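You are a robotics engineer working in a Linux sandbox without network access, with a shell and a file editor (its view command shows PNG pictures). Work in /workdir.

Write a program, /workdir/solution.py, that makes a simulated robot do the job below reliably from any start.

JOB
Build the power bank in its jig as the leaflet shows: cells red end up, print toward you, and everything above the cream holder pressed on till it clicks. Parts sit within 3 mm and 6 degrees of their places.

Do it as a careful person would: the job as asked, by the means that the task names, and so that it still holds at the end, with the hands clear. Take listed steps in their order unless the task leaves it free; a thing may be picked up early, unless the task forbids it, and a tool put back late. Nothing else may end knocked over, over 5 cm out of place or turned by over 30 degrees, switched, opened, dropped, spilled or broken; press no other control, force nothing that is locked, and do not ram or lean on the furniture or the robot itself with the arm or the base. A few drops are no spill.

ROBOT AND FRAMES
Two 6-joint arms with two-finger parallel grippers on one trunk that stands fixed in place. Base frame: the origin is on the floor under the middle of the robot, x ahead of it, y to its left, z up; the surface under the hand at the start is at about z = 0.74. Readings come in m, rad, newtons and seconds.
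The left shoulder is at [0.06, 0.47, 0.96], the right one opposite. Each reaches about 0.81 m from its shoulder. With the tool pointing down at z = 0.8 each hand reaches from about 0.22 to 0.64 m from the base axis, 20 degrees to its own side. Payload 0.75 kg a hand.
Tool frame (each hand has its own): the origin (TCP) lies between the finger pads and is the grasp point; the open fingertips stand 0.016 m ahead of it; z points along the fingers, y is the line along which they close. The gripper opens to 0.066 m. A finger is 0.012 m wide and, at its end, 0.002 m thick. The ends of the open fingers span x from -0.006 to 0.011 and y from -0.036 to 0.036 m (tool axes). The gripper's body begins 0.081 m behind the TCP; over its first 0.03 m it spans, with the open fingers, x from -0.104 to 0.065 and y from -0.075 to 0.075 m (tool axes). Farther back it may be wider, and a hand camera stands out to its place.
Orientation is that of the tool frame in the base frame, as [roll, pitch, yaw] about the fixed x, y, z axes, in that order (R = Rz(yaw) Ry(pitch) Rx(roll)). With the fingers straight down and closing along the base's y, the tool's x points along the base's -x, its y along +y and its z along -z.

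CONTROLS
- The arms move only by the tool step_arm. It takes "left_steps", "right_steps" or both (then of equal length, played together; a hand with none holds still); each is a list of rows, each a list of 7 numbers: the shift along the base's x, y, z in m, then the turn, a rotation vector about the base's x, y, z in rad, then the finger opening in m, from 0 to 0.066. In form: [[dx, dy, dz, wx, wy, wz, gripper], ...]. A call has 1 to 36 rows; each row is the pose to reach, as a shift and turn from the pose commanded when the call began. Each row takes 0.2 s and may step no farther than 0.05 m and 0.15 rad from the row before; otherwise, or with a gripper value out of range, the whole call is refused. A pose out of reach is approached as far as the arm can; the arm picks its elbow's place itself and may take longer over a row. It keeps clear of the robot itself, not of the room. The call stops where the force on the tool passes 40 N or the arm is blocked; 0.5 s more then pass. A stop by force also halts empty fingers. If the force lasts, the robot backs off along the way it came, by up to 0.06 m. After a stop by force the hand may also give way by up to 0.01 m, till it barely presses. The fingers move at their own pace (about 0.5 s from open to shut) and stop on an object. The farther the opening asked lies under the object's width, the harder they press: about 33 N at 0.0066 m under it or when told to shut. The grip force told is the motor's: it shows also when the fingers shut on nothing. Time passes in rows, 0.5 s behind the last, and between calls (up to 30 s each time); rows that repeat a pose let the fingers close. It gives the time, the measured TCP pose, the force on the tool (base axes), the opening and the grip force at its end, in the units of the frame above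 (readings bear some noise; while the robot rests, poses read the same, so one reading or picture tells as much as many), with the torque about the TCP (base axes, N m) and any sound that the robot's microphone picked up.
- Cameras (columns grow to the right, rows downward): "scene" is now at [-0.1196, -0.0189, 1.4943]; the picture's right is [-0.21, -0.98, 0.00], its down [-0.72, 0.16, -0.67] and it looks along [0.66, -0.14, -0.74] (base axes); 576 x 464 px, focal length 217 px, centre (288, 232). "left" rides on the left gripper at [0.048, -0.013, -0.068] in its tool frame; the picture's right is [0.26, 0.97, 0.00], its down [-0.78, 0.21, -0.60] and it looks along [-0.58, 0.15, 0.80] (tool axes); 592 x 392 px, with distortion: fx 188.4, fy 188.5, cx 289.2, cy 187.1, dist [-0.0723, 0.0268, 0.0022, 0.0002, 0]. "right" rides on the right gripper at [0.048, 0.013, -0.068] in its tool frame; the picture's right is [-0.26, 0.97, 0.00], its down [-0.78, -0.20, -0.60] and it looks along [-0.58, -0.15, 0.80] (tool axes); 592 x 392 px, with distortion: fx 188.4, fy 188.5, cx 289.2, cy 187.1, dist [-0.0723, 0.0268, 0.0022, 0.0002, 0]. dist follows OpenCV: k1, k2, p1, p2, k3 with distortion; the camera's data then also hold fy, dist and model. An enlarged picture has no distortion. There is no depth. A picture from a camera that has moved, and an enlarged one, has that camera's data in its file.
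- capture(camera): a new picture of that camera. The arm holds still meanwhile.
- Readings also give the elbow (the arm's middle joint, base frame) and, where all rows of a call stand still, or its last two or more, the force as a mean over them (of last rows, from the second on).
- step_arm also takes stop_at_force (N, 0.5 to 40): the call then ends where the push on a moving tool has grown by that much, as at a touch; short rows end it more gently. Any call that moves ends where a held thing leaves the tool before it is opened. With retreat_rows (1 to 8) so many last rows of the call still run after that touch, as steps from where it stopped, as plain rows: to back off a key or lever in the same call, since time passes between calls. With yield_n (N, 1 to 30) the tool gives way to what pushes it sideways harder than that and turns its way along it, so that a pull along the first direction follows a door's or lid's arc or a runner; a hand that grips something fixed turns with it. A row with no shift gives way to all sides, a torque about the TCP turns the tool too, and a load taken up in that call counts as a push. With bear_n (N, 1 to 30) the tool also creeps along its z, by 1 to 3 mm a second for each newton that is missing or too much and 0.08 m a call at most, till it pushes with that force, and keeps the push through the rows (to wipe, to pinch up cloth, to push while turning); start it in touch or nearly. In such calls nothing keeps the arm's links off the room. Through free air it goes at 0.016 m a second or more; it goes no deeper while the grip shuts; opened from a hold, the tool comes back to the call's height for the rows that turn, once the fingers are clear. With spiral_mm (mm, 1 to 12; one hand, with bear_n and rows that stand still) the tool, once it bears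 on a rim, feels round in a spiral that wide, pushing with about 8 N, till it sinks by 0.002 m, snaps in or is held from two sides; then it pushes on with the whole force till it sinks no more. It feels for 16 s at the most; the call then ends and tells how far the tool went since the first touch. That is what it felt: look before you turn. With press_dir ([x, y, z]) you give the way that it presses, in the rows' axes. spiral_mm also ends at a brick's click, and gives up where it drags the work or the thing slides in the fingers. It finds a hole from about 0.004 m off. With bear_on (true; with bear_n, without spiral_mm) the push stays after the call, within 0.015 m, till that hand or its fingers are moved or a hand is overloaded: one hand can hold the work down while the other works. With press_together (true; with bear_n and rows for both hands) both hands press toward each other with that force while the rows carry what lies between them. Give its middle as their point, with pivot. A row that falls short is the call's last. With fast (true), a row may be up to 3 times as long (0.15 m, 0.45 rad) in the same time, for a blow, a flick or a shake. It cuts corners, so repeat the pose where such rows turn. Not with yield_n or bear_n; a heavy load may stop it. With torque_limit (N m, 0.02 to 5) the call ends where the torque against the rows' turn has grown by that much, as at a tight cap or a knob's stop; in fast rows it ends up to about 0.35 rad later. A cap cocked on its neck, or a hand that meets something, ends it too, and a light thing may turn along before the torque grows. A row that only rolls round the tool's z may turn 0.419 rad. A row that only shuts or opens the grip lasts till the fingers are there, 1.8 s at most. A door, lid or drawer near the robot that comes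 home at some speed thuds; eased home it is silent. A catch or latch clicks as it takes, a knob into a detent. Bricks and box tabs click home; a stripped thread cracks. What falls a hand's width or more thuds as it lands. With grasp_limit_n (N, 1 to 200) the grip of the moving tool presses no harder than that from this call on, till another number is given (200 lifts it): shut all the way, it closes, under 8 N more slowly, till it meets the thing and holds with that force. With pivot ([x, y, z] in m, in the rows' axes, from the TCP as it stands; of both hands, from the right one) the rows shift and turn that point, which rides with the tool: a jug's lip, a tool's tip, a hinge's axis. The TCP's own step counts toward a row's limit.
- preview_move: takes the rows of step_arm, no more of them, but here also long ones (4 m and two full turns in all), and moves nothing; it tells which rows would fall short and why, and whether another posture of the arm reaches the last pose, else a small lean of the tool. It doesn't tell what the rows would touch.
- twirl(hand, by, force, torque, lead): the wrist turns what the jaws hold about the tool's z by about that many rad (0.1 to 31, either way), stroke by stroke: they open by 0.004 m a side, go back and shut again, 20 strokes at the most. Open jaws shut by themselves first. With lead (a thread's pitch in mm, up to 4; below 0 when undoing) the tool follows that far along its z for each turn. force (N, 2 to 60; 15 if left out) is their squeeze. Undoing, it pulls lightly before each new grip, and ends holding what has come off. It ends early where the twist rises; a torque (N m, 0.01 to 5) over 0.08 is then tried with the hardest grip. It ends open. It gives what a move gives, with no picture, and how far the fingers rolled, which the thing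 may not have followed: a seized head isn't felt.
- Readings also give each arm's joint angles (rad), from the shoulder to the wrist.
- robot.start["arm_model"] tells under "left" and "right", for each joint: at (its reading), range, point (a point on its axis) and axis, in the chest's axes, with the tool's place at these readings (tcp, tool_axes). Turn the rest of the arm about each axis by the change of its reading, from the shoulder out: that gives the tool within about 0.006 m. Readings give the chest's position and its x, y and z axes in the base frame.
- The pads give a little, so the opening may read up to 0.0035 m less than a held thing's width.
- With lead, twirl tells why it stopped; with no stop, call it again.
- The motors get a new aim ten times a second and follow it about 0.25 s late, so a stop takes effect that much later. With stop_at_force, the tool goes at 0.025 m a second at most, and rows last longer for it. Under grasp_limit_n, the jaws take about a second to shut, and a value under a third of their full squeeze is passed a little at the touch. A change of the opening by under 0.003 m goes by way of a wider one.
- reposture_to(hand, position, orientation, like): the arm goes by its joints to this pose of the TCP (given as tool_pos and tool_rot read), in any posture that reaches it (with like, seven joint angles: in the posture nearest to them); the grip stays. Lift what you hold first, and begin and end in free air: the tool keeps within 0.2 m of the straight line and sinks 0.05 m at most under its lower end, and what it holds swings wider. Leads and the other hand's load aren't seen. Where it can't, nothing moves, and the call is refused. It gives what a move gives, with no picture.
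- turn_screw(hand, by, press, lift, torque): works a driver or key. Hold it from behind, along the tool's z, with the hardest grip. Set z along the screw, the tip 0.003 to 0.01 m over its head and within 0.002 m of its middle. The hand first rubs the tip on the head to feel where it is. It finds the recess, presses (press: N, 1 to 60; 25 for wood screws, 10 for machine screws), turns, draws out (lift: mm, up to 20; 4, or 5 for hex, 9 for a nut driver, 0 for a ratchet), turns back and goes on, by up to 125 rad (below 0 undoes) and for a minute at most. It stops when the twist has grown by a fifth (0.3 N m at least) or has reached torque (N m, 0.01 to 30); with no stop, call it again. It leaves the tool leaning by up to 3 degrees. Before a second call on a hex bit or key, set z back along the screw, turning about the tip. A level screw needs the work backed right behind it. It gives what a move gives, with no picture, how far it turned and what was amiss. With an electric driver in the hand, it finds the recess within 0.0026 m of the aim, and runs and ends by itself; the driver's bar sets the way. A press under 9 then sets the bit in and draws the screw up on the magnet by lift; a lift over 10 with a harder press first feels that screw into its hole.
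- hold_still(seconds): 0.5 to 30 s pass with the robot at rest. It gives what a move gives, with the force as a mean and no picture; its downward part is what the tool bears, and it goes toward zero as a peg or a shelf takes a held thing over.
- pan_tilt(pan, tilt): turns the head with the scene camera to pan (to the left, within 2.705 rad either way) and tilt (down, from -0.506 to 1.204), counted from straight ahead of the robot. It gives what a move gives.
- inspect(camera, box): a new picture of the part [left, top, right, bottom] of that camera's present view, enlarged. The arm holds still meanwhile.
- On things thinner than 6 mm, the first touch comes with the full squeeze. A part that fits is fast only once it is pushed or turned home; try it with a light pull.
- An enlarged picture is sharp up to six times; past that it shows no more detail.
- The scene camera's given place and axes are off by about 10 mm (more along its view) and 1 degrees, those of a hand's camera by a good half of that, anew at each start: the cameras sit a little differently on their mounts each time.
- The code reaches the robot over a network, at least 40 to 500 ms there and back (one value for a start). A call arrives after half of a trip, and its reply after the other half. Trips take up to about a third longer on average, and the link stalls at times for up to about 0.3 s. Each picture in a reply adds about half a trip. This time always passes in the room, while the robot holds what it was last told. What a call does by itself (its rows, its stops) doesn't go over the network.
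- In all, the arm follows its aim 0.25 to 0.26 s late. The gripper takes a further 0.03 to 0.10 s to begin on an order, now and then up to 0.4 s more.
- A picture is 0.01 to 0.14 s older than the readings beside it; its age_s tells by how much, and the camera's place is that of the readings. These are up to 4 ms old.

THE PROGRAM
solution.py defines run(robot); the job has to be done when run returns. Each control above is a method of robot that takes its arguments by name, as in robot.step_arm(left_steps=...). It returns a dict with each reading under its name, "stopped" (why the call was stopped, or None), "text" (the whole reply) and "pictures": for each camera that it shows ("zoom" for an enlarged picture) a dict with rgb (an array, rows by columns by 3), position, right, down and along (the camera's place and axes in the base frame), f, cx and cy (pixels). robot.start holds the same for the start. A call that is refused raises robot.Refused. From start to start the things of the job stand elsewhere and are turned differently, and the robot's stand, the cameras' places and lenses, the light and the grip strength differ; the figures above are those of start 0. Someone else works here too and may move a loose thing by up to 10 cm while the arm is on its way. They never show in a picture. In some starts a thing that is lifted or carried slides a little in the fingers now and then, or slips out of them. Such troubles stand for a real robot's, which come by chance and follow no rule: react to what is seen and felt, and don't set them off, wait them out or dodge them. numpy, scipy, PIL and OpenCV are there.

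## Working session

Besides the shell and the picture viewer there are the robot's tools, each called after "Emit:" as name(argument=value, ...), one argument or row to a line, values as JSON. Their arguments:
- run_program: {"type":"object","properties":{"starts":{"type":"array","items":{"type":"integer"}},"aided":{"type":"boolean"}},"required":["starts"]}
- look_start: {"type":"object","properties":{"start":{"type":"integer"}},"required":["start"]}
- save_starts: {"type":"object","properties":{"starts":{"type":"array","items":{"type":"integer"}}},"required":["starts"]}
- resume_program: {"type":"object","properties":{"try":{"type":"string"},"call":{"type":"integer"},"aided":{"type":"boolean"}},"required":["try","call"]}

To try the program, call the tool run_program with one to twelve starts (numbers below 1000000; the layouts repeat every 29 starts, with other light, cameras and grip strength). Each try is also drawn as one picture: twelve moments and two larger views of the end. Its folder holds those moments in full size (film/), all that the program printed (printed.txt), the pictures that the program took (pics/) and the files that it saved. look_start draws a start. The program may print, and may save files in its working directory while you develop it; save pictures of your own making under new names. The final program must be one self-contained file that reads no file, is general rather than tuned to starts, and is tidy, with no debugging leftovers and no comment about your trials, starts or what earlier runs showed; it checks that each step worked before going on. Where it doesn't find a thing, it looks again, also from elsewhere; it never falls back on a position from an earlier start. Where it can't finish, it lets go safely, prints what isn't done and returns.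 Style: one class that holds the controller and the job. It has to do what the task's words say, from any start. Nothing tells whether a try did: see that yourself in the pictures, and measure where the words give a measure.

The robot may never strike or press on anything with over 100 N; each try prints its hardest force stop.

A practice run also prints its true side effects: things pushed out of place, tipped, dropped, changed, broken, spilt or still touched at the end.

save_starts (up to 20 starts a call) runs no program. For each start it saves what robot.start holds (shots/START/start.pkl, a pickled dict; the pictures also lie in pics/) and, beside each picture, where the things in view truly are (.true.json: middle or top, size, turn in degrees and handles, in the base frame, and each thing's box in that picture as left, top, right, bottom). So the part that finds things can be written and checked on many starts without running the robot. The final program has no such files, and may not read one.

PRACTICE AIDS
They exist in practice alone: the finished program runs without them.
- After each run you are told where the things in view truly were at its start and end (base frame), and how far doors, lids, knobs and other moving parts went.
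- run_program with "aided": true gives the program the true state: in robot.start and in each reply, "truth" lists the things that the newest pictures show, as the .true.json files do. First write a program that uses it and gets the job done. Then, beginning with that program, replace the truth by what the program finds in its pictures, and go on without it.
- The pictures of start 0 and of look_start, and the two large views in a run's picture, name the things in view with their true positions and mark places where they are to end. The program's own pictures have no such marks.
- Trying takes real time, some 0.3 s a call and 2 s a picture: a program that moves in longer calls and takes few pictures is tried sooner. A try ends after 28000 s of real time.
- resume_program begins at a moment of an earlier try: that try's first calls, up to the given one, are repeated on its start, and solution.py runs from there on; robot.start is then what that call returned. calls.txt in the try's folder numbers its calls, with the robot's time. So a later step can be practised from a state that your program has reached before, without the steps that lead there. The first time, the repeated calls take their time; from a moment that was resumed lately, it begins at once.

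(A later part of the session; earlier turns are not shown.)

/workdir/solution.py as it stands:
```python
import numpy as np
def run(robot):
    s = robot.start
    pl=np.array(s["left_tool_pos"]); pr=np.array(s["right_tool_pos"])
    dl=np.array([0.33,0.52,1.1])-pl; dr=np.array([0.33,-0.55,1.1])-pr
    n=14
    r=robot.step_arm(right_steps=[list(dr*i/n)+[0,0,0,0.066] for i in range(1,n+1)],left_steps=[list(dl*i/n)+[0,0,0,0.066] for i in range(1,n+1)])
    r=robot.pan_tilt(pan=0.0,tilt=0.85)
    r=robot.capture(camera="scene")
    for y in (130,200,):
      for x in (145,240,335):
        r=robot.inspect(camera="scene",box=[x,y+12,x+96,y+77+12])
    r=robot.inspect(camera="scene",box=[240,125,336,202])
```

Emit:
run_program(
  starts=[1,2,3,4,5,6,7,8,9],
)

```text
start 1: the program ran to its end; ended at 8 s after 10 calls; force stops 0; side effects: none; picture: runs/004_start1/film.png
truly, at the start (base frame, m): teal battery cell middle [0.415, 0.4, 0.772], turned -140.0 degrees; teal battery cell middle [0.448, 0.243, 0.78], turned 130.0 degrees; teal battery cell middle [0.448, 0.191, 0.78], turned 170.0 degrees; teal battery cell middle [0.417, -0.076, 0.78], turned -45.0 degrees; teal battery cell middle [0.527, 0.346, 0.772], turned 31.0 degrees; teal battery cell middle [0.513, 0.243, 0.78], turned -70.0 degrees; teal battery cell middle [0.513, 0.191, 0.78], turned -30.0 degrees; teal battery cell middle [0.553, 0.113, 0.78], turned 40.0 degrees; cream cell holder middle [0.65, 0.296, 0.763], turned -165.0 degrees; red contact rail middle [0.376, 0.223, 0.75], turned 45.0 degrees; red contact rail middle [0.535, 0.025, 0.754], turned -108.0 degrees; green charge board middle [0.407, -0.142, 0.759], turned 176.0 degrees; white charge display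 middle [0.692, -0.215, 0.756], turned -153.0 degrees; grey case shell middle [0.524, -0.305, 0.792], turned 53.0 degrees; black case lid middle [0.638, -0.45, 0.759], turned -14.0 degrees; orange button cap middle [0.394, -0.314, 0.747], turned 145.0 degrees
truly, at the end (base frame, m): teal battery cell middle [0.415, 0.4, 0.772], turned -140.0 degrees; teal battery cell middle [0.448, 0.243, 0.78], turned 130.0 degrees; teal battery cell middle [0.448, 0.191, 0.78], turned 170.0 degrees; teal battery cell middle [0.417, -0.076, 0.78], turned -45.0 degrees; teal battery cell middle [0.527, 0.346, 0.772], turned 31.0 degrees; teal battery cell middle [0.513, 0.243, 0.78], turned -70.0 degrees; teal battery cell middle [0.513, 0.191, 0.78], turned -30.0 degrees; teal battery cell middle [0.553, 0.113, 0.78], turned 40.0 degrees; cream cell holder middle [0.65, 0.296, 0.763], turned -165.0 degrees; red contact rail middle [0.376, 0.223, 0.75], turned 45.0 degrees; red contact rail middle [0.535, 0.025, 0.754], turned -108.0 degrees; green charge board middle [0.407, -0.142, 0.759], turned 176.0 degrees; white charge display middle [0.692, -0.215, 0.756], turned -153.0 degrees; grey case shell middle [0.524, -0.305, 0.792], turned 53.0 degrees; black case lid middle [0.638, -0.45, 0.759], turned -14.0 degrees; orange button cap middle [0.394, -0.314, 0.747], turned 145.0 degrees

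start 2: the program ran to its end; ended at 8 s after 10 calls; force stops 0; side effects: none; picture: runs/004_start2/film.png
truly, at the start (base frame, m): teal battery cell middle [0.338, 0.352, 0.772], turned -177.0 degrees; teal battery cell middle [0.448, 0.243, 0.78], turned 130.0 degrees; teal battery cell middle [0.305, 0.192, 0.772], turned -135.0 degrees; teal battery cell middle [0.351, 0.022, 0.772], turned -81.0 degrees; teal battery cell middle [0.534, 0.376, 0.749], turned -180.0 degrees; teal battery cell middle [0.513, 0.243, 0.78], turned -70.0 degrees; teal battery cell middle [0.513, 0.191, 0.78], turned -30.0 degrees; teal battery cell middle [0.545, 0.142, 0.78], turned -145.0 degrees; cream cell holder middle [0.608, 0.27, 0.763], turned -90.0 degrees; red contact rail middle [0.552, 0.225, 0.754], turned -93.0 degrees; red contact rail middle [0.68, 0.13, 0.754], turned 118.0 degrees; green charge board middle [0.388, -0.068, 0.752], turned -97.0 degrees; white charge display middle [0.509, -0.052, 0.756], turned -120.0 degrees; grey case shell middle [0.579, -0.209, 0.792], turned 39.0 degrees; black case lid middle [0.654, -0.368, 0.759], turned 8.0 degrees; white dust plug middle [0.424, -0.273, 0.758], turned 38.0 degrees
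truly, at the end (base frame, m): teal battery cell middle [0.338, 0.352, 0.772], turned -177.0 degrees; teal battery cell middle [0.448, 0.243, 0.78], turned 130.0 degrees; teal battery cell middle [0.305, 0.192, 0.772], turned -135.0 degrees; teal battery cell middle [0.351, 0.022, 0.772], turned -81.0 degrees; teal battery cell middle [0.534, 0.376, 0.749], turned -180.0 degrees; teal battery cell middle [0.513, 0.243, 0.78], turned -70.0 degrees; teal battery cell middle [0.513, 0.191, 0.78], turned -30.0 degrees; teal battery cell middle [0.545, 0.142, 0.78], turned -145.0 degrees; cream cell holder middle [0.608, 0.27, 0.763], turned -90.0 degrees; red contact rail middle [0.552, 0.225, 0.754], turned -93.0 degrees; red contact rail middle [0.68, 0.13, 0.754], turned 118.0 degrees; green charge board middle [0.388, -0.068, 0.752], turned -97.0 degrees; white charge display middle [0.509, -0.052, 0.756], turned -120.0 degrees; grey case shell middle [0.579, -0.209, 0.792], turned 39.0 degrees; black case lid middle [0.654, -0.368, 0.759], turned 8.0 degrees; white dust plug middle [0.424, -0.273, 0.758], turned 38.0 degrees

start 3: the program ran to its end; ended at 8 s after 10 calls; force stops 0; side effects: none; picture: runs/004_start3/film.png
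truly, at the start (base frame, m): teal battery cell middle [0.491, 0.349, 0.772], turned 113.0 degrees; teal battery cell middle [0.448, 0.243, 0.78], turned 130.0 degrees; teal battery cell middle [0.385, 0.272, 0.772], turned 67.0 degrees; teal battery cell middle [0.362, 0.106, 0.772], turned -93.0 degrees; teal battery cell middle [0.549, 0.263, 0.78], turned 97.0 degrees; teal battery cell middle [0.513, 0.243, 0.78], turned -70.0 degrees; teal battery cell middle [0.513, 0.191, 0.78], turned -30.0 degrees; teal battery cell middle [0.534, 0.093, 0.78], turned -49.0 degrees; cream cell holder middle [0.608, 0.27, 0.763], turned -90.0 degrees; red contact rail middle [0.706, -0.143, 0.754], turned -73.0 degrees; red contact rail middle [0.513, -0.003, 0.754], turned 99.0 degrees; green charge board middle [0.384, -0.081, 0.753], turned -179.0 degrees; white charge display middle [0.535, -0.376, 0.756], turned 94.0 degrees; grey case shell middle [0.546, -0.214, 0.792], turned 28.0 degrees; black case lid middle [0.533, -0.494, 0.756], turned -89.0 degrees; orange button cap middle [0.377, -0.17, 0.747], turned -121.0 degrees
truly, at the end (base frame, m): teal battery cell middle [0.491, 0.349, 0.772], turned 113.0 degrees; teal battery cell middle [0.448, 0.243, 0.78], turned 130.0 degrees; teal battery cell middle [0.385, 0.272, 0.772], turned 67.0 degrees; teal battery cell middle [0.362, 0.106, 0.772], turned -93.0 degrees; teal battery cell middle [0.549, 0.263, 0.78], turned 97.0 degrees; teal battery cell middle [0.513, 0.243, 0.78], turned -70.0 degrees; teal battery cell middle [0.513, 0.191, 0.78], turned -30.0 degrees; teal battery cell middle [0.534, 0.093, 0.78], turned -49.0 degrees; cream cell holder middle [0.608, 0.27, 0.763], turned -90.0 degrees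; red contact rail middle [0.706, -0.143, 0.754], turned -73.0 degrees; red contact rail middle [0.513, -0.003, 0.754], turned 99.0 degrees; green charge board middle [0.384, -0.081, 0.753], turned -179.0 degrees; white charge display middle [0.535, -0.376, 0.756], turned 94.0 degrees; grey case shell middle [0.546, -0.214, 0.792], turned 28.0 degrees; black case lid middle [0.533, -0.494, 0.756], turned -89.0 degrees; orange button cap middle [0.377, -0.17, 0.747], turned -121.0 degrees

start 4: the program ran to its end; ended at 9 s after 10 calls; force stops 0; side effects: none; picture: runs/004_start4/film.png
truly, at the start (base frame, m): teal battery cell middle [0.458, 0.326, 0.78], turned -139.0 degrees; teal battery cell middle [0.448, 0.243, 0.78], turned 130.0 degrees; teal battery cell middle [0.448, 0.191, 0.78], turned 170.0 degrees; teal battery cell middle [0.332, 0.131, 0.772], turned 120.0 degrees; teal battery cell middle [0.546, 0.315, 0.78], turned -75.0 degrees; teal battery cell middle [0.701, 0.275, 0.78], turned 11.0 degrees; teal battery cell middle [0.513, 0.191, 0.78], turned -30.0 degrees; teal battery cell middle [0.559, 0.136, 0.78], turned -28.0 degrees; cream cell holder middle [0.608, 0.27, 0.763], turned -90.0 degrees; red contact rail middle [0.511, 0.002, 0.754], turned 75.0 degrees; red contact rail middle [0.549, -0.014, 0.754], turned 90.0 degrees; green charge board middle [0.364, -0.071, 0.752], turned -98.0 degrees; white charge display middle [0.35, -0.263, 0.748], turned -1.0 degrees; grey case shell middle [0.583, -0.23, 0.792], turned -77.0 degrees; black case lid middle [0.495, -0.388, 0.759], turned -46.0 degrees; white dust plug middle [0.524, -0.113, 0.758], turned -32.0 degrees
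truly, at the end (base frame, m): teal battery cell middle [0.458, 0.326, 0.78], turned -139.0 degrees; teal battery cell middle [0.448, 0.243, 0.78], turned 130.0 degrees; teal battery cell middle [0.448, 0.191, 0.78], turned 170.0 degrees; teal battery cell middle [0.332, 0.131, 0.772], turned 120.0 degrees; teal battery cell middle [0.546, 0.315, 0.78], turned -75.0 degrees; teal battery cell middle [0.701, 0.275, 0.78], turned 11.0 degrees; teal battery cell middle [0.513, 0.191, 0.78], turned -30.0 degrees; teal battery cell middle [0.559, 0.136, 0.78], turned -28.0 degrees; cream cell holder middle [0.608, 0.27, 0.763], turned -90.0 degrees; red contact rail middle [0.511, 0.002, 0.754], turned 75.0 degrees; red contact rail middle [0.549, -0.014, 0.754], turned 90.0 degrees; green charge board middle [0.364, -0.071, 0.752], turned -98.0 degrees; white charge display middle [0.35, -0.263, 0.748], turned -1.0 degrees; grey case shell middle [0.583, -0.23, 0.792], turned -77.0 degrees; black case lid middle [0.495, -0.388, 0.759], turned -46.0 degrees; white dust plug middle [0.524, -0.113, 0.758], turned -32.0 degrees

start 5: the program ran to its end; ended at 6 s after 10 calls; force stops 0; side effects: none; picture: runs/004_start5/film.png
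truly, at the start (base frame, m): teal battery cell middle [0.474, 0.35, 0.772], turned 130.0 degrees; teal battery cell middle [0.448, 0.243, 0.78], turned 130.0 degrees; teal battery cell middle [0.448, 0.191, 0.78], turned 170.0 degrees; teal battery cell middle [0.362, 0.122, 0.772], turned 93.0 degrees; teal battery cell middle [0.513, 0.295, 0.78], turned -110.0 degrees; teal battery cell middle [0.678, 0.276, 0.78], turned 30.0 degrees; teal battery cell middle [0.549, 0.155, 0.78], turned 148.0 degrees; teal battery cell middle [0.513, 0.139, 0.78], turned 10.0 degrees; cream cell holder middle [0.608, 0.27, 0.763], turned -90.0 degrees; red contact rail middle [0.723, 0.193, 0.754], turned 144.0 degrees; red contact rail middle [0.352, 0.176, 0.75], turned 152.0 degrees; green charge board middle [0.523, -0.039, 0.761], turned -2.0 degrees; white charge display middle [0.362, -0.379, 0.748], turned 66.0 degrees; grey case shell middle [0.556, -0.252, 0.792], turned -1.0 degrees; black case lid middle [0.671, -0.427, 0.759], turned -10.0 degrees; orange button cap middle [0.337, -0.078, 0.747], turned 68.0 degrees
truly, at the end (base frame, m): teal battery cell middle [0.474, 0.35, 0.772], turned 130.0 degrees; teal battery cell middle [0.448, 0.243, 0.78], turned 130.0 degrees; teal battery cell middle [0.448, 0.191, 0.78], turned 170.0 degrees; teal battery cell middle [0.362, 0.122, 0.772], turned 93.0 degrees; teal battery cell middle [0.513, 0.295, 0.78], turned -110.0 degrees; teal battery cell middle [0.678, 0.276, 0.78], turned 30.0 degrees; teal battery cell middle [0.549, 0.155, 0.78], turned 148.0 degrees; teal battery cell middle [0.513, 0.139, 0.78], turned 10.0 degrees; cream cell holder middle [0.608, 0.27, 0.763], turned -90.0 degrees; red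 contact rail middle [0.723, 0.193, 0.754], turned 144.0 degrees; red contact rail middle [0.352, 0.176, 0.75], turned 152.0 degrees; green charge board middle [0.523, -0.039, 0.761], turned -2.0 degrees; white charge display middle [0.362, -0.379, 0.748], turned 66.0 degrees; grey case shell middle [0.556, -0.252, 0.792], turned -1.0 degrees; black case lid middle [0.671, -0.427, 0.759], turned -10.0 degrees; orange button cap middle [0.337, -0.078, 0.747], turned 68.0 degrees

start 6: the program ran to its end; ended at 7 s after 10 calls; force stops 0; side effects: none; picture: runs/004_start6/film.png
truly, at the start (base frame, m): teal battery cell middle [0.582, 0.378, 0.772], turned 7.0 degrees; teal battery cell middle [0.448, 0.243, 0.78], turned 130.0 degrees; teal battery cell middle [0.448, 0.191, 0.78], turned 170.0 degrees; teal battery cell middle [0.329, 0.13, 0.772], turned -180.0 degrees; teal battery cell middle [0.694, 0.284, 0.78], turned 103.0 degrees; teal battery cell middle [0.513, 0.243, 0.78], turned -70.0 degrees; teal battery cell middle [0.513, 0.191, 0.78], turned -30.0 degrees; teal battery cell middle [0.556, 0.123, 0.78], turned -125.0 degrees; cream cell holder middle [0.608, 0.27, 0.763], turned -90.0 degrees; red contact rail middle [0.509, -0.099, 0.754], turned -68.0 degrees; red contact rail middle [0.616, 0.032, 0.754], turned 9.0 degrees; green charge board middle [0.375, 0.034, 0.752], turned 101.0 degrees; white charge display middle [0.517, -0.23, 0.756], turned -14.0 degrees; grey case shell middle [0.636, -0.186, 0.792], turned -173.0 degrees; black case lid middle [0.49, -0.493, 0.757], turned -62.0 degrees; orange button cap middle [0.302, -0.177, 0.747], turned 102.0 degrees
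truly, at the end (base frame, m): teal battery cell middle [0.582, 0.378, 0.772], turned 7.0 degrees; teal battery cell middle [0.448, 0.243, 0.78], turned 130.0 degrees; teal battery cell middle [0.448, 0.191, 0.78], turned 170.0 degrees; teal battery cell middle [0.329, 0.13, 0.772], turned -180.0 degrees; teal battery cell middle [0.694, 0.284, 0.78], turned 103.0 degrees; teal battery cell middle [0.513, 0.243, 0.78], turned -70.0 degrees; teal battery cell middle [0.513, 0.191, 0.78], turned -30.0 degrees; teal battery cell middle [0.556, 0.123, 0.78], turned -125.0 degrees; cream cell holder middle [0.608, 0.27, 0.763], turned -90.0 degrees; red contact rail middle [0.509, -0.099, 0.754], turned -68.0 degrees; red contact rail middle [0.616, 0.032, 0.754], turned 9.0 degrees; green charge board middle [0.375, 0.034, 0.752], turned 101.0 degrees; white charge display middle [0.517, -0.23, 0.756], turned -14.0 degrees; grey case shell middle [0.636, -0.186, 0.792], turned -173.0 degrees; black case lid middle [0.49, -0.493, 0.757], turned -62.0 degrees; orange button cap middle [0.302, -0.177, 0.747], turned 102.0 degrees

start 7: the program ran to its end; ended at 6 s after 10 calls; force stops 0; side effects: none; picture: runs/004_start7/film.png
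truly, at the start (base frame, m): teal battery cell middle [0.411, 0.348, 0.772], turned -6.0 degrees; teal battery cell middle [0.448, 0.243, 0.78], turned 130.0 degrees; teal battery cell middle [0.448, 0.191, 0.78], turned 170.0 degrees; teal battery cell middle [0.396, 0.124, 0.772], turned 116.0 degrees; teal battery cell middle [0.513, 0.295, 0.78], turned -110.0 degrees; teal battery cell middle [0.675, 0.261, 0.78], turned 55.0 degrees; teal battery cell middle [0.513, 0.191, 0.78], turned -30.0 degrees; teal battery cell middle [0.513, 0.139, 0.78], turned 10.0 degrees; cream cell holder middle [0.608, 0.27, 0.763], turned -90.0 degrees; red contact rail middle [0.416, 0.043, 0.754], turned 72.0 degrees; red contact rail middle [0.597, 0.36, 0.75], turned -9.0 degrees; green charge board middle [0.498, 0.017, 0.76], turned -90.0 degrees; white charge display middle [0.524, -0.144, 0.756], turned 14.0 degrees; grey case shell middle [0.628, -0.235, 0.792], turned -90.0 degrees; black case lid middle [0.48, -0.345, 0.759], turned 155.0 degrees; orange button cap middle [0.505, -0.104, 0.755], turned 153.0 degrees
truly, at the end (base frame, m): teal battery cell middle [0.411, 0.348, 0.772], turned -6.0 degrees; teal battery cell middle [0.448, 0.243, 0.78], turned 130.0 degrees; teal battery cell middle [0.448, 0.191, 0.78], turned 170.0 degrees; teal battery cell middle [0.396, 0.124, 0.772], turned 116.0 degrees; teal battery cell middle [0.513, 0.295, 0.78], turned -110.0 degrees; teal battery cell middle [0.675, 0.261, 0.78], turned 55.0 degrees; teal battery cell middle [0.513, 0.191, 0.78], turned -30.0 degrees; teal battery cell middle [0.513, 0.139, 0.78], turned 10.0 degrees; cream cell holder middle [0.608, 0.27, 0.763], turned -90.0 degrees; red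 contact rail middle [0.416, 0.043, 0.754], turned 72.0 degrees; red contact rail middle [0.597, 0.36, 0.75], turned -9.0 degrees; green charge board middle [0.498, 0.017, 0.76], turned -90.0 degrees; white charge display middle [0.524, -0.144, 0.756], turned 14.0 degrees; grey case shell middle [0.628, -0.235, 0.792], turned -90.0 degrees; black case lid middle [0.48, -0.345, 0.759], turned 155.0 degrees; orange button cap middle [0.505, -0.104, 0.755], turned 153.0 degrees

start 8: the program ran to its end; ended at 9 s after 10 calls; force stops 0; side effects: none; picture: runs/004_start8/film.png
truly, at the start (base frame, m): teal battery cell middle [0.462, 0.325, 0.78], turned -146.0 degrees; teal battery cell middle [0.375, 0.272, 0.749], turned 90.0 degrees; teal battery cell middle [0.358, 0.191, 0.772], turned 56.0 degrees; teal battery cell middle [0.388, 0.123, 0.772], turned 136.0 degrees; teal battery cell middle [0.672, 0.295, 0.78], turned -104.0 degrees; teal battery cell middle [0.513, 0.243, 0.78], turned -70.0 degrees; teal battery cell middle [0.669, 0.171, 0.78], turned 128.0 degrees; teal battery cell middle [0.513, 0.139, 0.78], turned 10.0 degrees; cream cell holder middle [0.608, 0.27, 0.763], turned -90.0 degrees; red contact rail middle [0.37, 0.03, 0.75], turned 102.0 degrees; red contact rail middle [0.513, 0.051, 0.754], turned -72.0 degrees; green charge board middle [0.387, -0.092, 0.751], turned -70.0 degrees; white charge display middle [0.603, -0.284, 0.756], turned 105.0 degrees; grey case shell middle [0.371, -0.269, 0.788], turned -84.0 degrees; black case lid middle [0.547, -0.496, 0.756], turned 132.0 degrees; white dust plug middle [0.303, -0.404, 0.75], turned 76.0 degrees
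truly, at the end (base frame, m): teal battery cell middle [0.462, 0.325, 0.78], turned -146.0 degrees; teal battery cell middle [0.375, 0.272, 0.749], turned 90.0 degrees; teal battery cell middle [0.358, 0.191, 0.772], turned 56.0 degrees; teal battery cell middle [0.388, 0.123, 0.772], turned 136.0 degrees; teal battery cell middle [0.672, 0.295, 0.78], turned -104.0 degrees; teal battery cell middle [0.513, 0.243, 0.78], turned -70.0 degrees; teal battery cell middle [0.669, 0.171, 0.78], turned 128.0 degrees; teal battery cell middle [0.513, 0.139, 0.78], turned 10.0 degrees; cream cell holder middle [0.608, 0.27, 0.763], turned -90.0 degrees; red contact rail middle [0.37, 0.03, 0.75], turned 102.0 degrees; red contact rail middle [0.513, 0.051, 0.754], turned -72.0 degrees; green charge board middle [0.387, -0.092, 0.751], turned -70.0 degrees; white charge display middle [0.603, -0.284, 0.756], turned 105.0 degrees; grey case shell middle [0.371, -0.269, 0.788], turned -84.0 degrees; black case lid middle [0.547, -0.496, 0.756], turned 132.0 degrees; white dust plug middle [0.303, -0.404, 0.75], turned 76.0 degrees

start 9: the program ran to its end; ended at 8 s after 10 calls; force stops 0; side effects: none; picture: runs/004_start9/film.png
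truly, at the start (base frame, m): teal battery cell middle [0.425, 0.482, 0.772], turned -153.0 degrees; teal battery cell middle [0.448, 0.343, 0.78], turned 130.0 degrees; teal battery cell middle [0.312, 0.25, 0.772], turned -66.0 degrees; teal battery cell middle [0.284, 0.134, 0.772], turned -3.0 degrees; teal battery cell middle [0.593, 0.485, 0.749], turned -176.0 degrees; teal battery cell middle [0.554, 0.37, 0.78], turned -101.0 degrees; teal battery cell middle [0.562, 0.248, 0.78], turned -6.0 degrees; teal battery cell middle [0.548, 0.213, 0.78], turned -95.0 degrees; cream cell holder middle [0.693, 0.417, 0.756], turned -115.0 degrees; red contact rail middle [0.487, 0.465, 0.756], turned 81.0 degrees; red contact rail middle [0.656, 0.287, 0.754], turned -178.0 degrees; green charge board middle [0.355, 0.115, 0.752], turned 77.0 degrees; white charge display middle [0.706, 0.207, 0.756], turned 87.0 degrees; grey case shell middle [0.552, -0.144, 0.792], turned -37.0 degrees; black case lid middle [0.55, -0.4, 0.756], turned 13.0 degrees; orange button cap middle [0.452, -0.053, 0.755], turned -84.0 degrees
truly, at the end (base frame, m): teal battery cell middle [0.425, 0.482, 0.772], turned -153.0 degrees; teal battery cell middle [0.448, 0.343, 0.78], turned 130.0 degrees; teal battery cell middle [0.312, 0.25, 0.772], turned -66.0 degrees; teal battery cell middle [0.284, 0.134, 0.772], turned -3.0 degrees; teal battery cell middle [0.593, 0.485, 0.749], turned -176.0 degrees; teal battery cell middle [0.554, 0.37, 0.78], turned -101.0 degrees; teal battery cell middle [0.562, 0.248, 0.78], turned -6.0 degrees; teal battery cell middle [0.548, 0.213, 0.78], turned -95.0 degrees; cream cell holder middle [0.693, 0.417, 0.756], turned -115.0 degrees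; red contact rail middle [0.487, 0.465, 0.756], turned 81.0 degrees; red contact rail middle [0.656, 0.287, 0.754], turned -178.0 degrees; green charge board middle [0.355, 0.115, 0.752], turned 77.0 degrees; white charge display middle [0.706, 0.207, 0.756], turned 87.0 degrees; grey case shell middle [0.552, -0.144, 0.792], turned -37.0 degrees; black case lid middle [0.55, -0.4, 0.756], turned 13.0 degrees; orange button cap middle [0.452, -0.053, 0.755], turned -84.0 degrees
```

```bash
cd /workdir; cat > mos.py <<'EOF'
import cv2,numpy as np,sys
for s in range(1,10):
    p='runs/004_start%d/pics/'%s
    I=[cv2.imread(p+'%03d_zoom.png'%i) for i in range(4,10)]
    M=np.vstack([np.hstack(I[0:3]),np.hstack(I[3:6])])
    cv2.imwrite('pics/m%d.png'%s,M[170:800])
EOF
python3 mos.py
```

```text
(no output)
```

View /workdir/pics/m1.png

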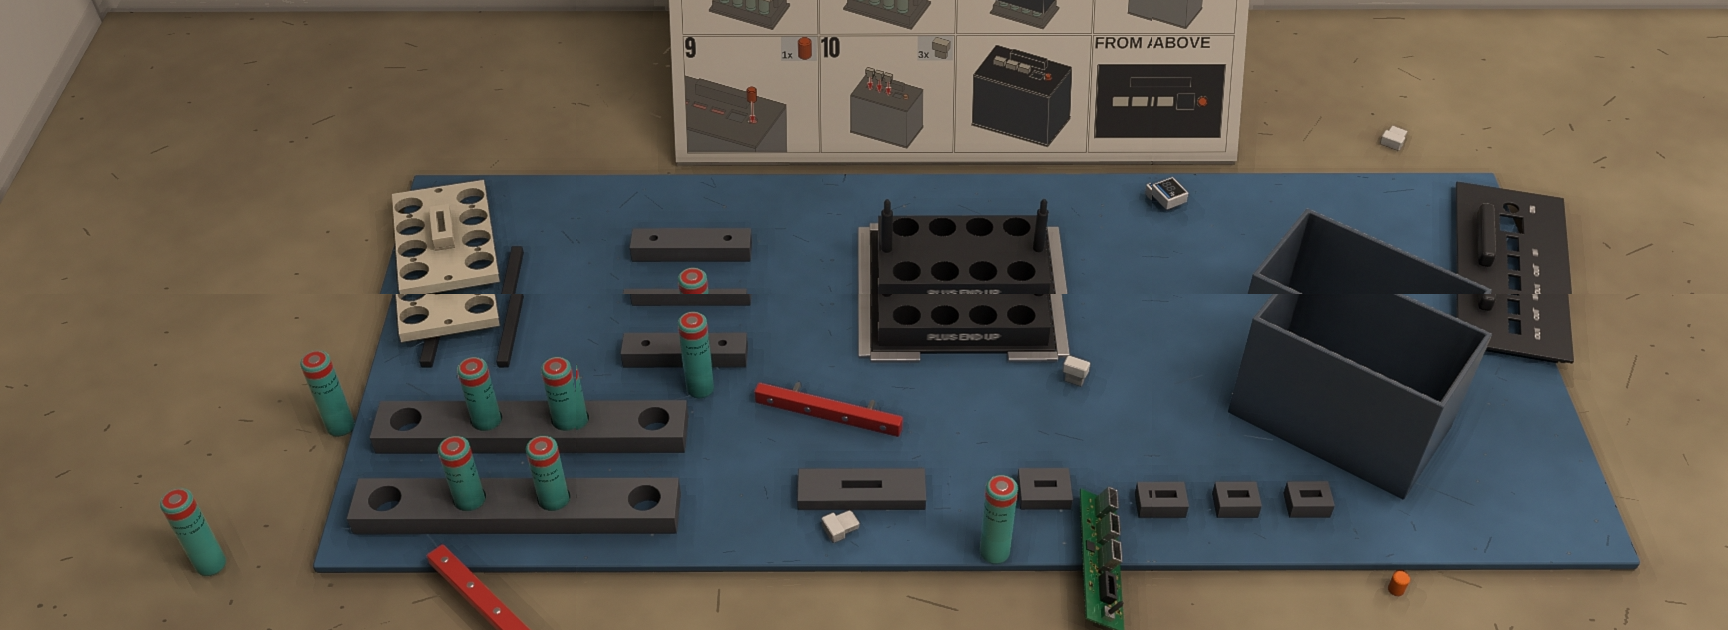

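View /workdir/pics/m2.png

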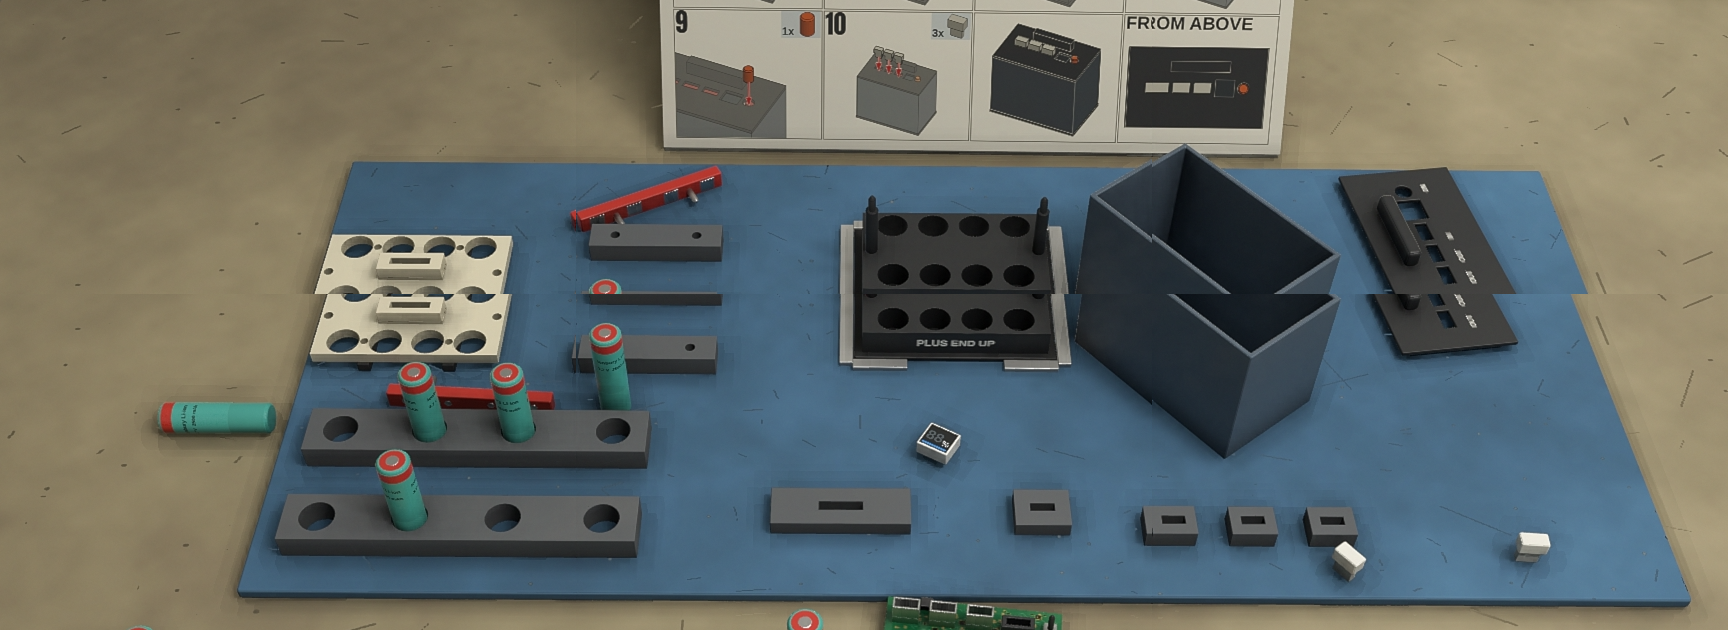

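View /workdir/pics/m9.png

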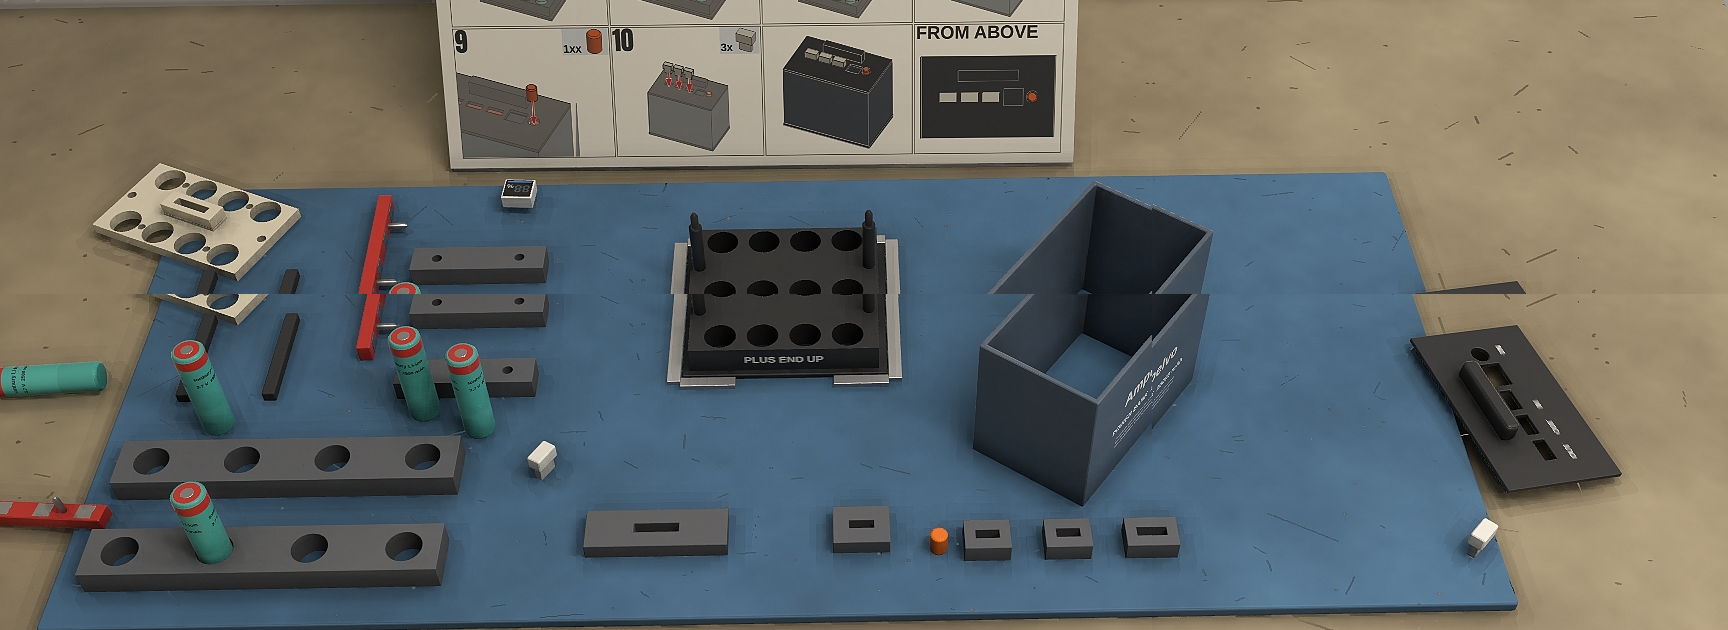

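```bash
cd /workdir; cat > t1.py <<'EOF'
import json,numpy as np
def hit(j,u,v,z):
    c=json.load(open(j)); d=np.array(c['along'])+np.array(c['right'])*(u-c['cx'])/c['f']+np.array(c['down'])*(v-c['cy'])/c['f']
    p=np.array(c['position']); return p+d*(z-p[2])/d[2]
j='runs/003_start0/pics/010_zoom.json'
print('display',hit(j,435,718-464,0.763), 'true .501 -.138')
print('button',hit(j,526,770-464,0.762), 'true .453 -.2')
for u,v in [(286,580),(317,580),(348,580),(378,580),(286,618),(318,618),(350,618),(382,618)]:
    print(hit(j,u,v-464,0.772).round(3))
for s,off in ((1,0),(2,0),(9,0)):
    j='runs/004_start%d/pics/005_zoom.json'%s
    P={1:[(905,227),(1017,227)],2:[(892,226),(1014,226)],9:[(722,242),(846,241)]}[s]
    print(s,[hit(j,u-576,v+170,0.772).round(3) for u,v in P])
EOF
python3 t1.py; python3 - <<'EOF'
import json
for s in range(10):
    names={}
    for c in ('scene','left','right'):
        d=json.load(open('/workdir/shots/%d/pics/000_%s.true.json'%(s,c)))
        for t in d['things']:
            names[(t['name'],tuple(t['centre']))]=t
    print(s,len(names),[(t['name'].split()[-1],t['tilt'],t['foot_top_z']) for t in names.values() if t['tilt']!=0 or 'plug' in t['name']])
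print([t for t in names.values() if 'plug' in t['name']])
d=json.load(open('/workdir/shots/2/pics/000_scene.true.json'));print([t for t in d['things'] if 'plug' in t['name']])
EOF
```

```text
display [ 0.49125704 -0.11825572  0.763     ] true .501 -.138
button [ 0.44465282 -0.17963328  0.762     ] true .453 -.2
[ 0.629 -0.007  0.772]
[ 0.629 -0.033  0.772]
[ 0.629 -0.058  0.772]
[ 0.629 -0.083  0.772]
[ 0.585 -0.007  0.772]
[ 0.585 -0.033  0.772]
[ 0.585 -0.058  0.772]
[ 0.585 -0.084  0.772]
1 [array([ 0.646, -0.028,  0.772]), array([ 0.646, -0.107,  0.772])]
2 [array([ 0.632, -0.017,  0.772]), array([ 0.632, -0.093,  0.772])]
9 [array([0.623, 0.088, 0.772]), array([0.623, 0.01 , 0.772])]
0 16 [('holder', 9, [0.748, 0.775]), ('rail', 90, [0.748, 0.76]), ('lid', 6, [0.739, 0.771])]
1 16 [('holder', 6, [0.748, 0.778]), ('rail', 90, [0.748, 0.76]), ('board', 30, [0.742, 0.777])]
2 16 [('cell', 90, [0.736, 0.762]), ('rail', 90, [0.748, 0.76]), ('rail', 90, [0.748, 0.76]), ('plug', 0, [0.748, 0.768])]
3 16 [('rail', 90, [0.748, 0.76]), ('rail', 90, [0.748, 0.76]), ('board', 2, [0.739, 0.767]), ('lid', 5, [0.74, 0.773])]
4 16 [('rail', 90, [0.748, 0.76]), ('rail', 90, [0.748, 0.76]), ('plug', 0, [0.748, 0.768])]
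5 16 [('rail', 90, [0.748, 0.76]), ('board', 3, [0.746, 0.776]), ('display', 180, [0.74, 0.755])]
6 16 [('rail', 90, [0.748, 0.76]), ('rail', 90, [0.748, 0.76]), ('lid', 5, [0.739, 0.774])]
7 16 [('rail', 90, [0.748, 0.76])]
8 16 [('cell', 90, [0.738, 0.76]), ('rail', 90, [0.748, 0.76]), ('board', 30, [0.734, 0.769]), ('shell', 6, [0.74, 0.837]), ('lid', 5, [0.739, 0.773]), ('plug', 0, [0.74, 0.76])]
9 16 [('cell', 90, [0.737, 0.762]), ('rail', 174, [0.74, 0.771]), ('rail', 90, [0.748, 0.76]), ('lid', 6, [0.739, 0.772])]
[]
[{'name': 'white dust plug', 'centre': [0.424, -0.273, 0.758], 'size': [0.016, 0.009, 0.02], 'yaw': 38.0, 'tilt': 0, 'foot_top_z': [0.748, 0.768]}]
```

Emit:
save_starts(
  starts=[10,11,12,13,14,15,16,17,18],
)

```text
shots/10: start.pkl, pics/000_scene.true.json, pics/000_right.true.json, pics/000_left.true.json
shots/11: start.pkl, pics/000_scene.true.json, pics/000_right.true.json, pics/000_left.true.json
shots/12: start.pkl, pics/000_scene.true.json, pics/000_right.true.json, pics/000_left.true.json
shots/13: start.pkl, pics/000_scene.true.json, pics/000_right.true.json, pics/000_left.true.json
shots/14: start.pkl, pics/000_scene.true.json, pics/000_right.true.json, pics/000_left.true.json
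shots/15: start.pkl, pics/000_scene.true.json, pics/000_right.true.json, pics/000_left.true.json
shots/16: start.pkl, pics/000_scene.true.json, pics/000_right.true.json, pics/000_left.true.json
shots/17: start.pkl, pics/000_scene.true.json, pics/000_right.true.json, pics/000_left.true.json
shots/18: start.pkl, pics/000_scene.true.json, pics/000_right.true.json, pics/000_left.true.json
```

```bash
cd /workdir; pip list 2>/dev/null | head -40; which gcc g++ cc; python3 --version; python3 - <<'EOF'
import json,pickle,numpy as np
for s in range(19):
    d=json.load(open('/workdir/shots/%d/pics/000_scene.true.json'%(s)))
    st=pickle.load(open('/workdir/shots/%d/start.pkl'%s,'rb'))
    T=d['things']
    cells=[t for t in T if 'cell' in t['name'].split()[-1]]
    rack=[t['centre'][:2] for t in cells if t['yaw'] in (130,170,-70,-30,10,-110,90) and t['tilt']==0 and t['foot_top_z'][0]>0.745]
    def far(t):
        c=np.array(t['centre'][:2]); return round(min(np.linalg.norm(c-[.06,.47]),np.linalg.norm(c-[.06,-.47])),2)
    print(s,st['chest position'][2],rack[:2],[(t['name'].split()[-1],t['tilt']) for t in T if t['tilt']>3 and not(t['tilt']==90 and 'rail' in t['name'])],'far',[(t['name'].split()[-1],far(t)) for t in T if far(t)>0.65])
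EOF
```

```text
Python 3.13.15
0 0.96 [[0.448, 0.295], [0.448, 0.243]] [('holder', 9), ('lid', 6)] far [('rail', np.float64(0.66))]
1 0.9601 [[0.448, 0.243], [0.448, 0.191]] [('holder', 6), ('board', 30)] far [('display', np.float64(0.68))]
2 0.9601 [[0.448, 0.243], [0.513, 0.243]] [('cell', 90)] far [('rail', np.float64(0.71))]
3 0.9601 [[0.448, 0.243], [0.513, 0.243]] [('lid', 5)] far [('rail', np.float64(0.72))]
4 0.9601 [[0.448, 0.243], [0.448, 0.191]] [] far [('cell', np.float64(0.67)), ('rail', np.float64(0.67))]
5 0.9601 [[0.448, 0.243], [0.448, 0.191]] [('display', 180)] far [('rail', np.float64(0.72))]
6 0.9598 [[0.448, 0.243], [0.448, 0.191]] [('lid', 5)] far [('cell', np.float64(0.66)), ('rail', np.float64(0.71))]
7 0.9602 [[0.448, 0.243], [0.448, 0.191]] [] far []
8 0.96 [[0.513, 0.243], [0.513, 0.139]] [('cell', 90), ('board', 30), ('shell', 6), ('lid', 5)] far [('cell', np.float64(0.68))]
9 0.9601 [[0.448, 0.343]] [('cell', 90), ('rail', 174), ('lid', 6)] far [('display', np.float64(0.7))]
10 0.96 [[0.448, 0.295], [0.448, 0.243]] [('shell', 5)] far [('cell', np.float64(0.7)), ('cell', np.float64(0.71)), ('cell', np.float64(0.72))]
11 0.96 [[0.448, 0.295], [0.448, 0.243]] [('board', 24), ('display', 54)] far [('rail', np.float64(0.72))]
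12 0.9599 [[0.448, 0.243], [0.513, 0.191]] [('cell', 90), ('board', 30), ('shell', 4), ('lid', 4)] far [('cell', np.float64(0.69)), ('display', np.float64(0.67))]
13 0.9599 [[0.448, 0.191], [0.513, 0.243]] [('shell', 6)] far [('cell', np.float64(0.71)), ('rail', np.float64(0.7)), ('display', np.float64(0.66))]
14 0.9599 [[0.448, 0.243], [0.448, 0.191]] [('lid', 5)] far [('cell', np.float64(0.68))]
15 0.96 [[0.448, 0.243], [0.448, 0.191]] [('lid', 7)] far [('cell', np.float64(0.7))]
16 0.9601 [[0.448, 0.295], [0.513, 0.295]] [('rail', 94)] far [('lid', np.float64(0.67))]
17 0.9599 [[0.448, 0.295], [0.448, 0.243]] [('holder', 11), ('board', 4), ('shell', 6)] far [('cell', np.float64(0.69)), ('rail', np.float64(0.72)), ('display', np.float64(0.67))]
18 0.9602 [[0.448, 0.243], [0.448, 0.191]] [('cell', 90), ('shell', 7)] far [('cell', np.float64(0.66)), ('rail', np.float64(0.67)), ('shell', np.float64(0.67))]which: no gcc in (/usr/local/sbin:/usr/local/bin:/usr/sbin:/usr/bin:/sbin:/bin)
which: no g++ in (/usr/local/sbin:/usr/local/bin:/usr/sbin:/usr/bin:/sbin:/bin)
which: no cc in (/usr/local/sbin:/usr/local/bin:/usr/sbin:/usr/bin:/sbin:/bin)
```

```bash
mkdir -p /workdir/dev; cd /workdir/dev; cat > kin.py <<'EOF'
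import numpy as np, pickle
from scipy.spatial.transform import Rotation as Rot
def rx(a): c,s=np.cos(a),np.sin(a); return np.array([[1,0,0],[0,c,-s],[0,s,c]])
def ry(a): c,s=np.cos(a),np.sin(a); return np.array([[c,0,s],[0,1,0],[-s,0,c]])
def rz(a): c,s=np.cos(a),np.sin(a); return np.array([[c,-s,0],[s,c,0],[0,0,1]])
def T(R=np.eye(3),p=(0,0,0)):
    M=np.eye(4); M[:3,:3]=R; M[:3,3]=p; return M
SG={'right':1,'left':-1}
LO=np.array([-3.05433,-1.81514,0.03491,-3.05433,-1.8326,-3.05433]); HI=np.array([3.05433,1.22173,3.10669,3.05433,2.19911,3.05433])
def shoulder(h): return np.array([0.06,-0.47*SG[h],0.96])
def q6(a): a=np.array(a,float); return a[[0,1,3,4,5,6]]
def q7(q): return [float(x) for x in (q[0],q[1],0,q[2],q[3],q[4],q[5])]
def fk(h,q):
    s=SG[h]; R=rz(s*q[0])@ry(q[1]); p=shoulder(h)+R@[0.06,0,0.3]
    R=R@ry(q[2]); p=p+R@[0,0,0.3]
    R=R@rz(s*q[3])@ry(q[4])@rz(s*q[5]); return T(R,p+R@[0,0,0.1997])
def ik(h,M,margin=0.02):
    s=SG[h]; w=M[:3,3]-0.1997*M[:3,2]-shoulder(h); az=np.arctan2(w[1],w[0]); r=np.hypot(w[0],w[1]); d=np.linalg.norm(w)
    L1=np.hypot(.06,.3); L2=.3
    if d>L1+L2-1e-4: return []
    b=np.arccos((d*d-L1*L1-L2*L2)/(2*L1*L2)); a=np.arctan2(r,w[2])-np.arctan2(L2*np.sin(b),L1+L2*np.cos(b))
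    off=np.arctan2(.06,.3); q1=a-off; q2=b+off
    R=(rz(az)@ry(q1+q2)).T@M[:3,:3]; out=[]
    for f in (1,-1):
        q4=f*np.arccos(np.clip(R[2,2],-1,1)); q3=np.arctan2(f*R[1,2],f*R[0,2]); q5=np.arctan2(f*R[2,1],-f*R[2,0])
        q=np.array([s*az,q1,q2,s*q3,q4,s*q5])
        if (q>LO+margin).all() and (q<HI-margin).all(): out.append(q)
    return out
def rpy(R): return [float(x) for x in Rot.from_matrix(R).as_euler('xyz')]
def pose(r,h): return T(Rot.from_euler('xyz',r[h+'_tool_rot']).as_matrix(),r[h+'_tool_pos'])
def tool(az,tilt,top=False,roll=0):
    """tool z tilted from straight down toward azimuth az; top: camera on the outer side"""
    return rz(az)@ry(np.pi-tilt)@rz((np.pi if top else 0)+roll)
class Dev:
    def __init__(s,robot):
        s.r=robot; s.last=robot.start; s.log=[]; s.cmd={h:pose(robot.start,h) for h in SG}; s.w={h:0.066 for h in SG}; s.n=0
        s.rec('start',{},robot.start)
    def rec(s,name,kw,r):
        e={k:v for k,v in r.items() if k!='pictures'}; e['call']=name; e['kw']=kw; e['n']=s.n; e['cmd']={h:s.cmd[h].copy() for h in SG}
        e['pics']={c:{k:v for k,v in p.items() if k!='rgb'} for c,p in r.get('pictures',{}).items()}
        s.log.append(e)
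        if 'right_tool_pos' in r: s.last=r
    def call(s,name,**kw):
        r=getattr(s.r,name)(**kw); s.n+=1; s.rec(name,kw,r); return r
    def go(s,h,M,like=None):
        S=ik(h,M); cur=q6(s.last[h+'_joint angles']) if like is None else like
        if not S: print('no ik',h,M[:3,3]); return None
        q=min(S,key=lambda q:np.abs(q-cur).sum())
        old=s.cmd[h]; s.cmd[h]=M.copy()
        try: return s.call('reposture_to',hand=h,position=[float(x) for x in M[:3,3]],orientation=rpy(M[:3,:3]),like=q7(q))
        except s.r.Refused as e: print('refused',e); s.cmd[h]=old
    def step(s,h,M=None,w=None,v=0.03,hold=0,**kw):
        A=s.cmd[h]; M=A if M is None else M; w=s.w[h] if w is None else w
        d=M[:3,3]-A[:3,3]; rv=Rot.from_matrix(M[:3,:3]@A[:3,:3].T).as_rotvec()
        n=int(max(1,np.ceil(np.linalg.norm(d)/v-1e-9),np.ceil(np.linalg.norm(rv)/0.12)))
        rows=[[float(x) for x in np.r_[d*min(i,n)/n,rv*min(i,n)/n,w]] for i in range(1,n+1+hold)]
        s.cmd[h]=M.copy(); s.w[h]=w
        return s.call('step_arm',**{h+'_steps':rows},**kw)
    def save(s): pickle.dump(s.log,open('log.pkl','wb'))
    def zoom(s,cam,u,v,k):
        W,H=(576,464) if cam=='scene' else (592,392)
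        a,b=W/k/2,H/k/2; u=min(max(u,a),W-a); v=min(max(v,b),H-b)
        return s.call('inspect',camera=cam,box=[int(round(u-a)),int(round(v-b)),int(round(u+a)),int(round(v+b))])
def proj(p,X):
    d=np.asarray(X)-p['position']; z=d@p['along']; return p['cx']+p['f']*(d@p['right'])/z, p['cy']+p['f']*(d@p['down'])/z
EOF
cat > e1.py <<'EOF'
def run(robot):
    import time
    D=Dev(robot); t0=time.time()
    for h in SG: print(h, fk(h,q6(robot.start[h+'_joint angles']))-pose(robot.start,h))
    D.go('left',T(tool(0,0),(0.33,0.52,1.1)))
    D.call('pan_tilt',pan=0,tilt=0.6)
    sc=D.call('capture',camera='scene')['pictures']['scene']
    a=np.array(sc['along']); a/=np.linalg.norm(a)
    P=np.array([0.35,0.03,1.15])
    for roll,w in ((0,.066),(np.pi/2,.066),(-np.pi/2,.02),(np.pi*.97,0.0)):
        R=np.column_stack([np.cross(a,[0,1,0]),a,[0,1,0]])@rz(roll)
        r=D.go('right',T(R,P)); 
        if r is None: continue
        r=D.step('right',w=w,hold=3)
        print(r['text'].replace('\n','; '), time.time()-t0)
        u,v=proj(sc,P+[0,-0.08,0]); D.zoom('scene',u,v,4.5)
        D.call('capture',camera='right')
    D.save()
EOF
cat kin.py e1.py > ../solution.py
```

```text
(no output)
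```

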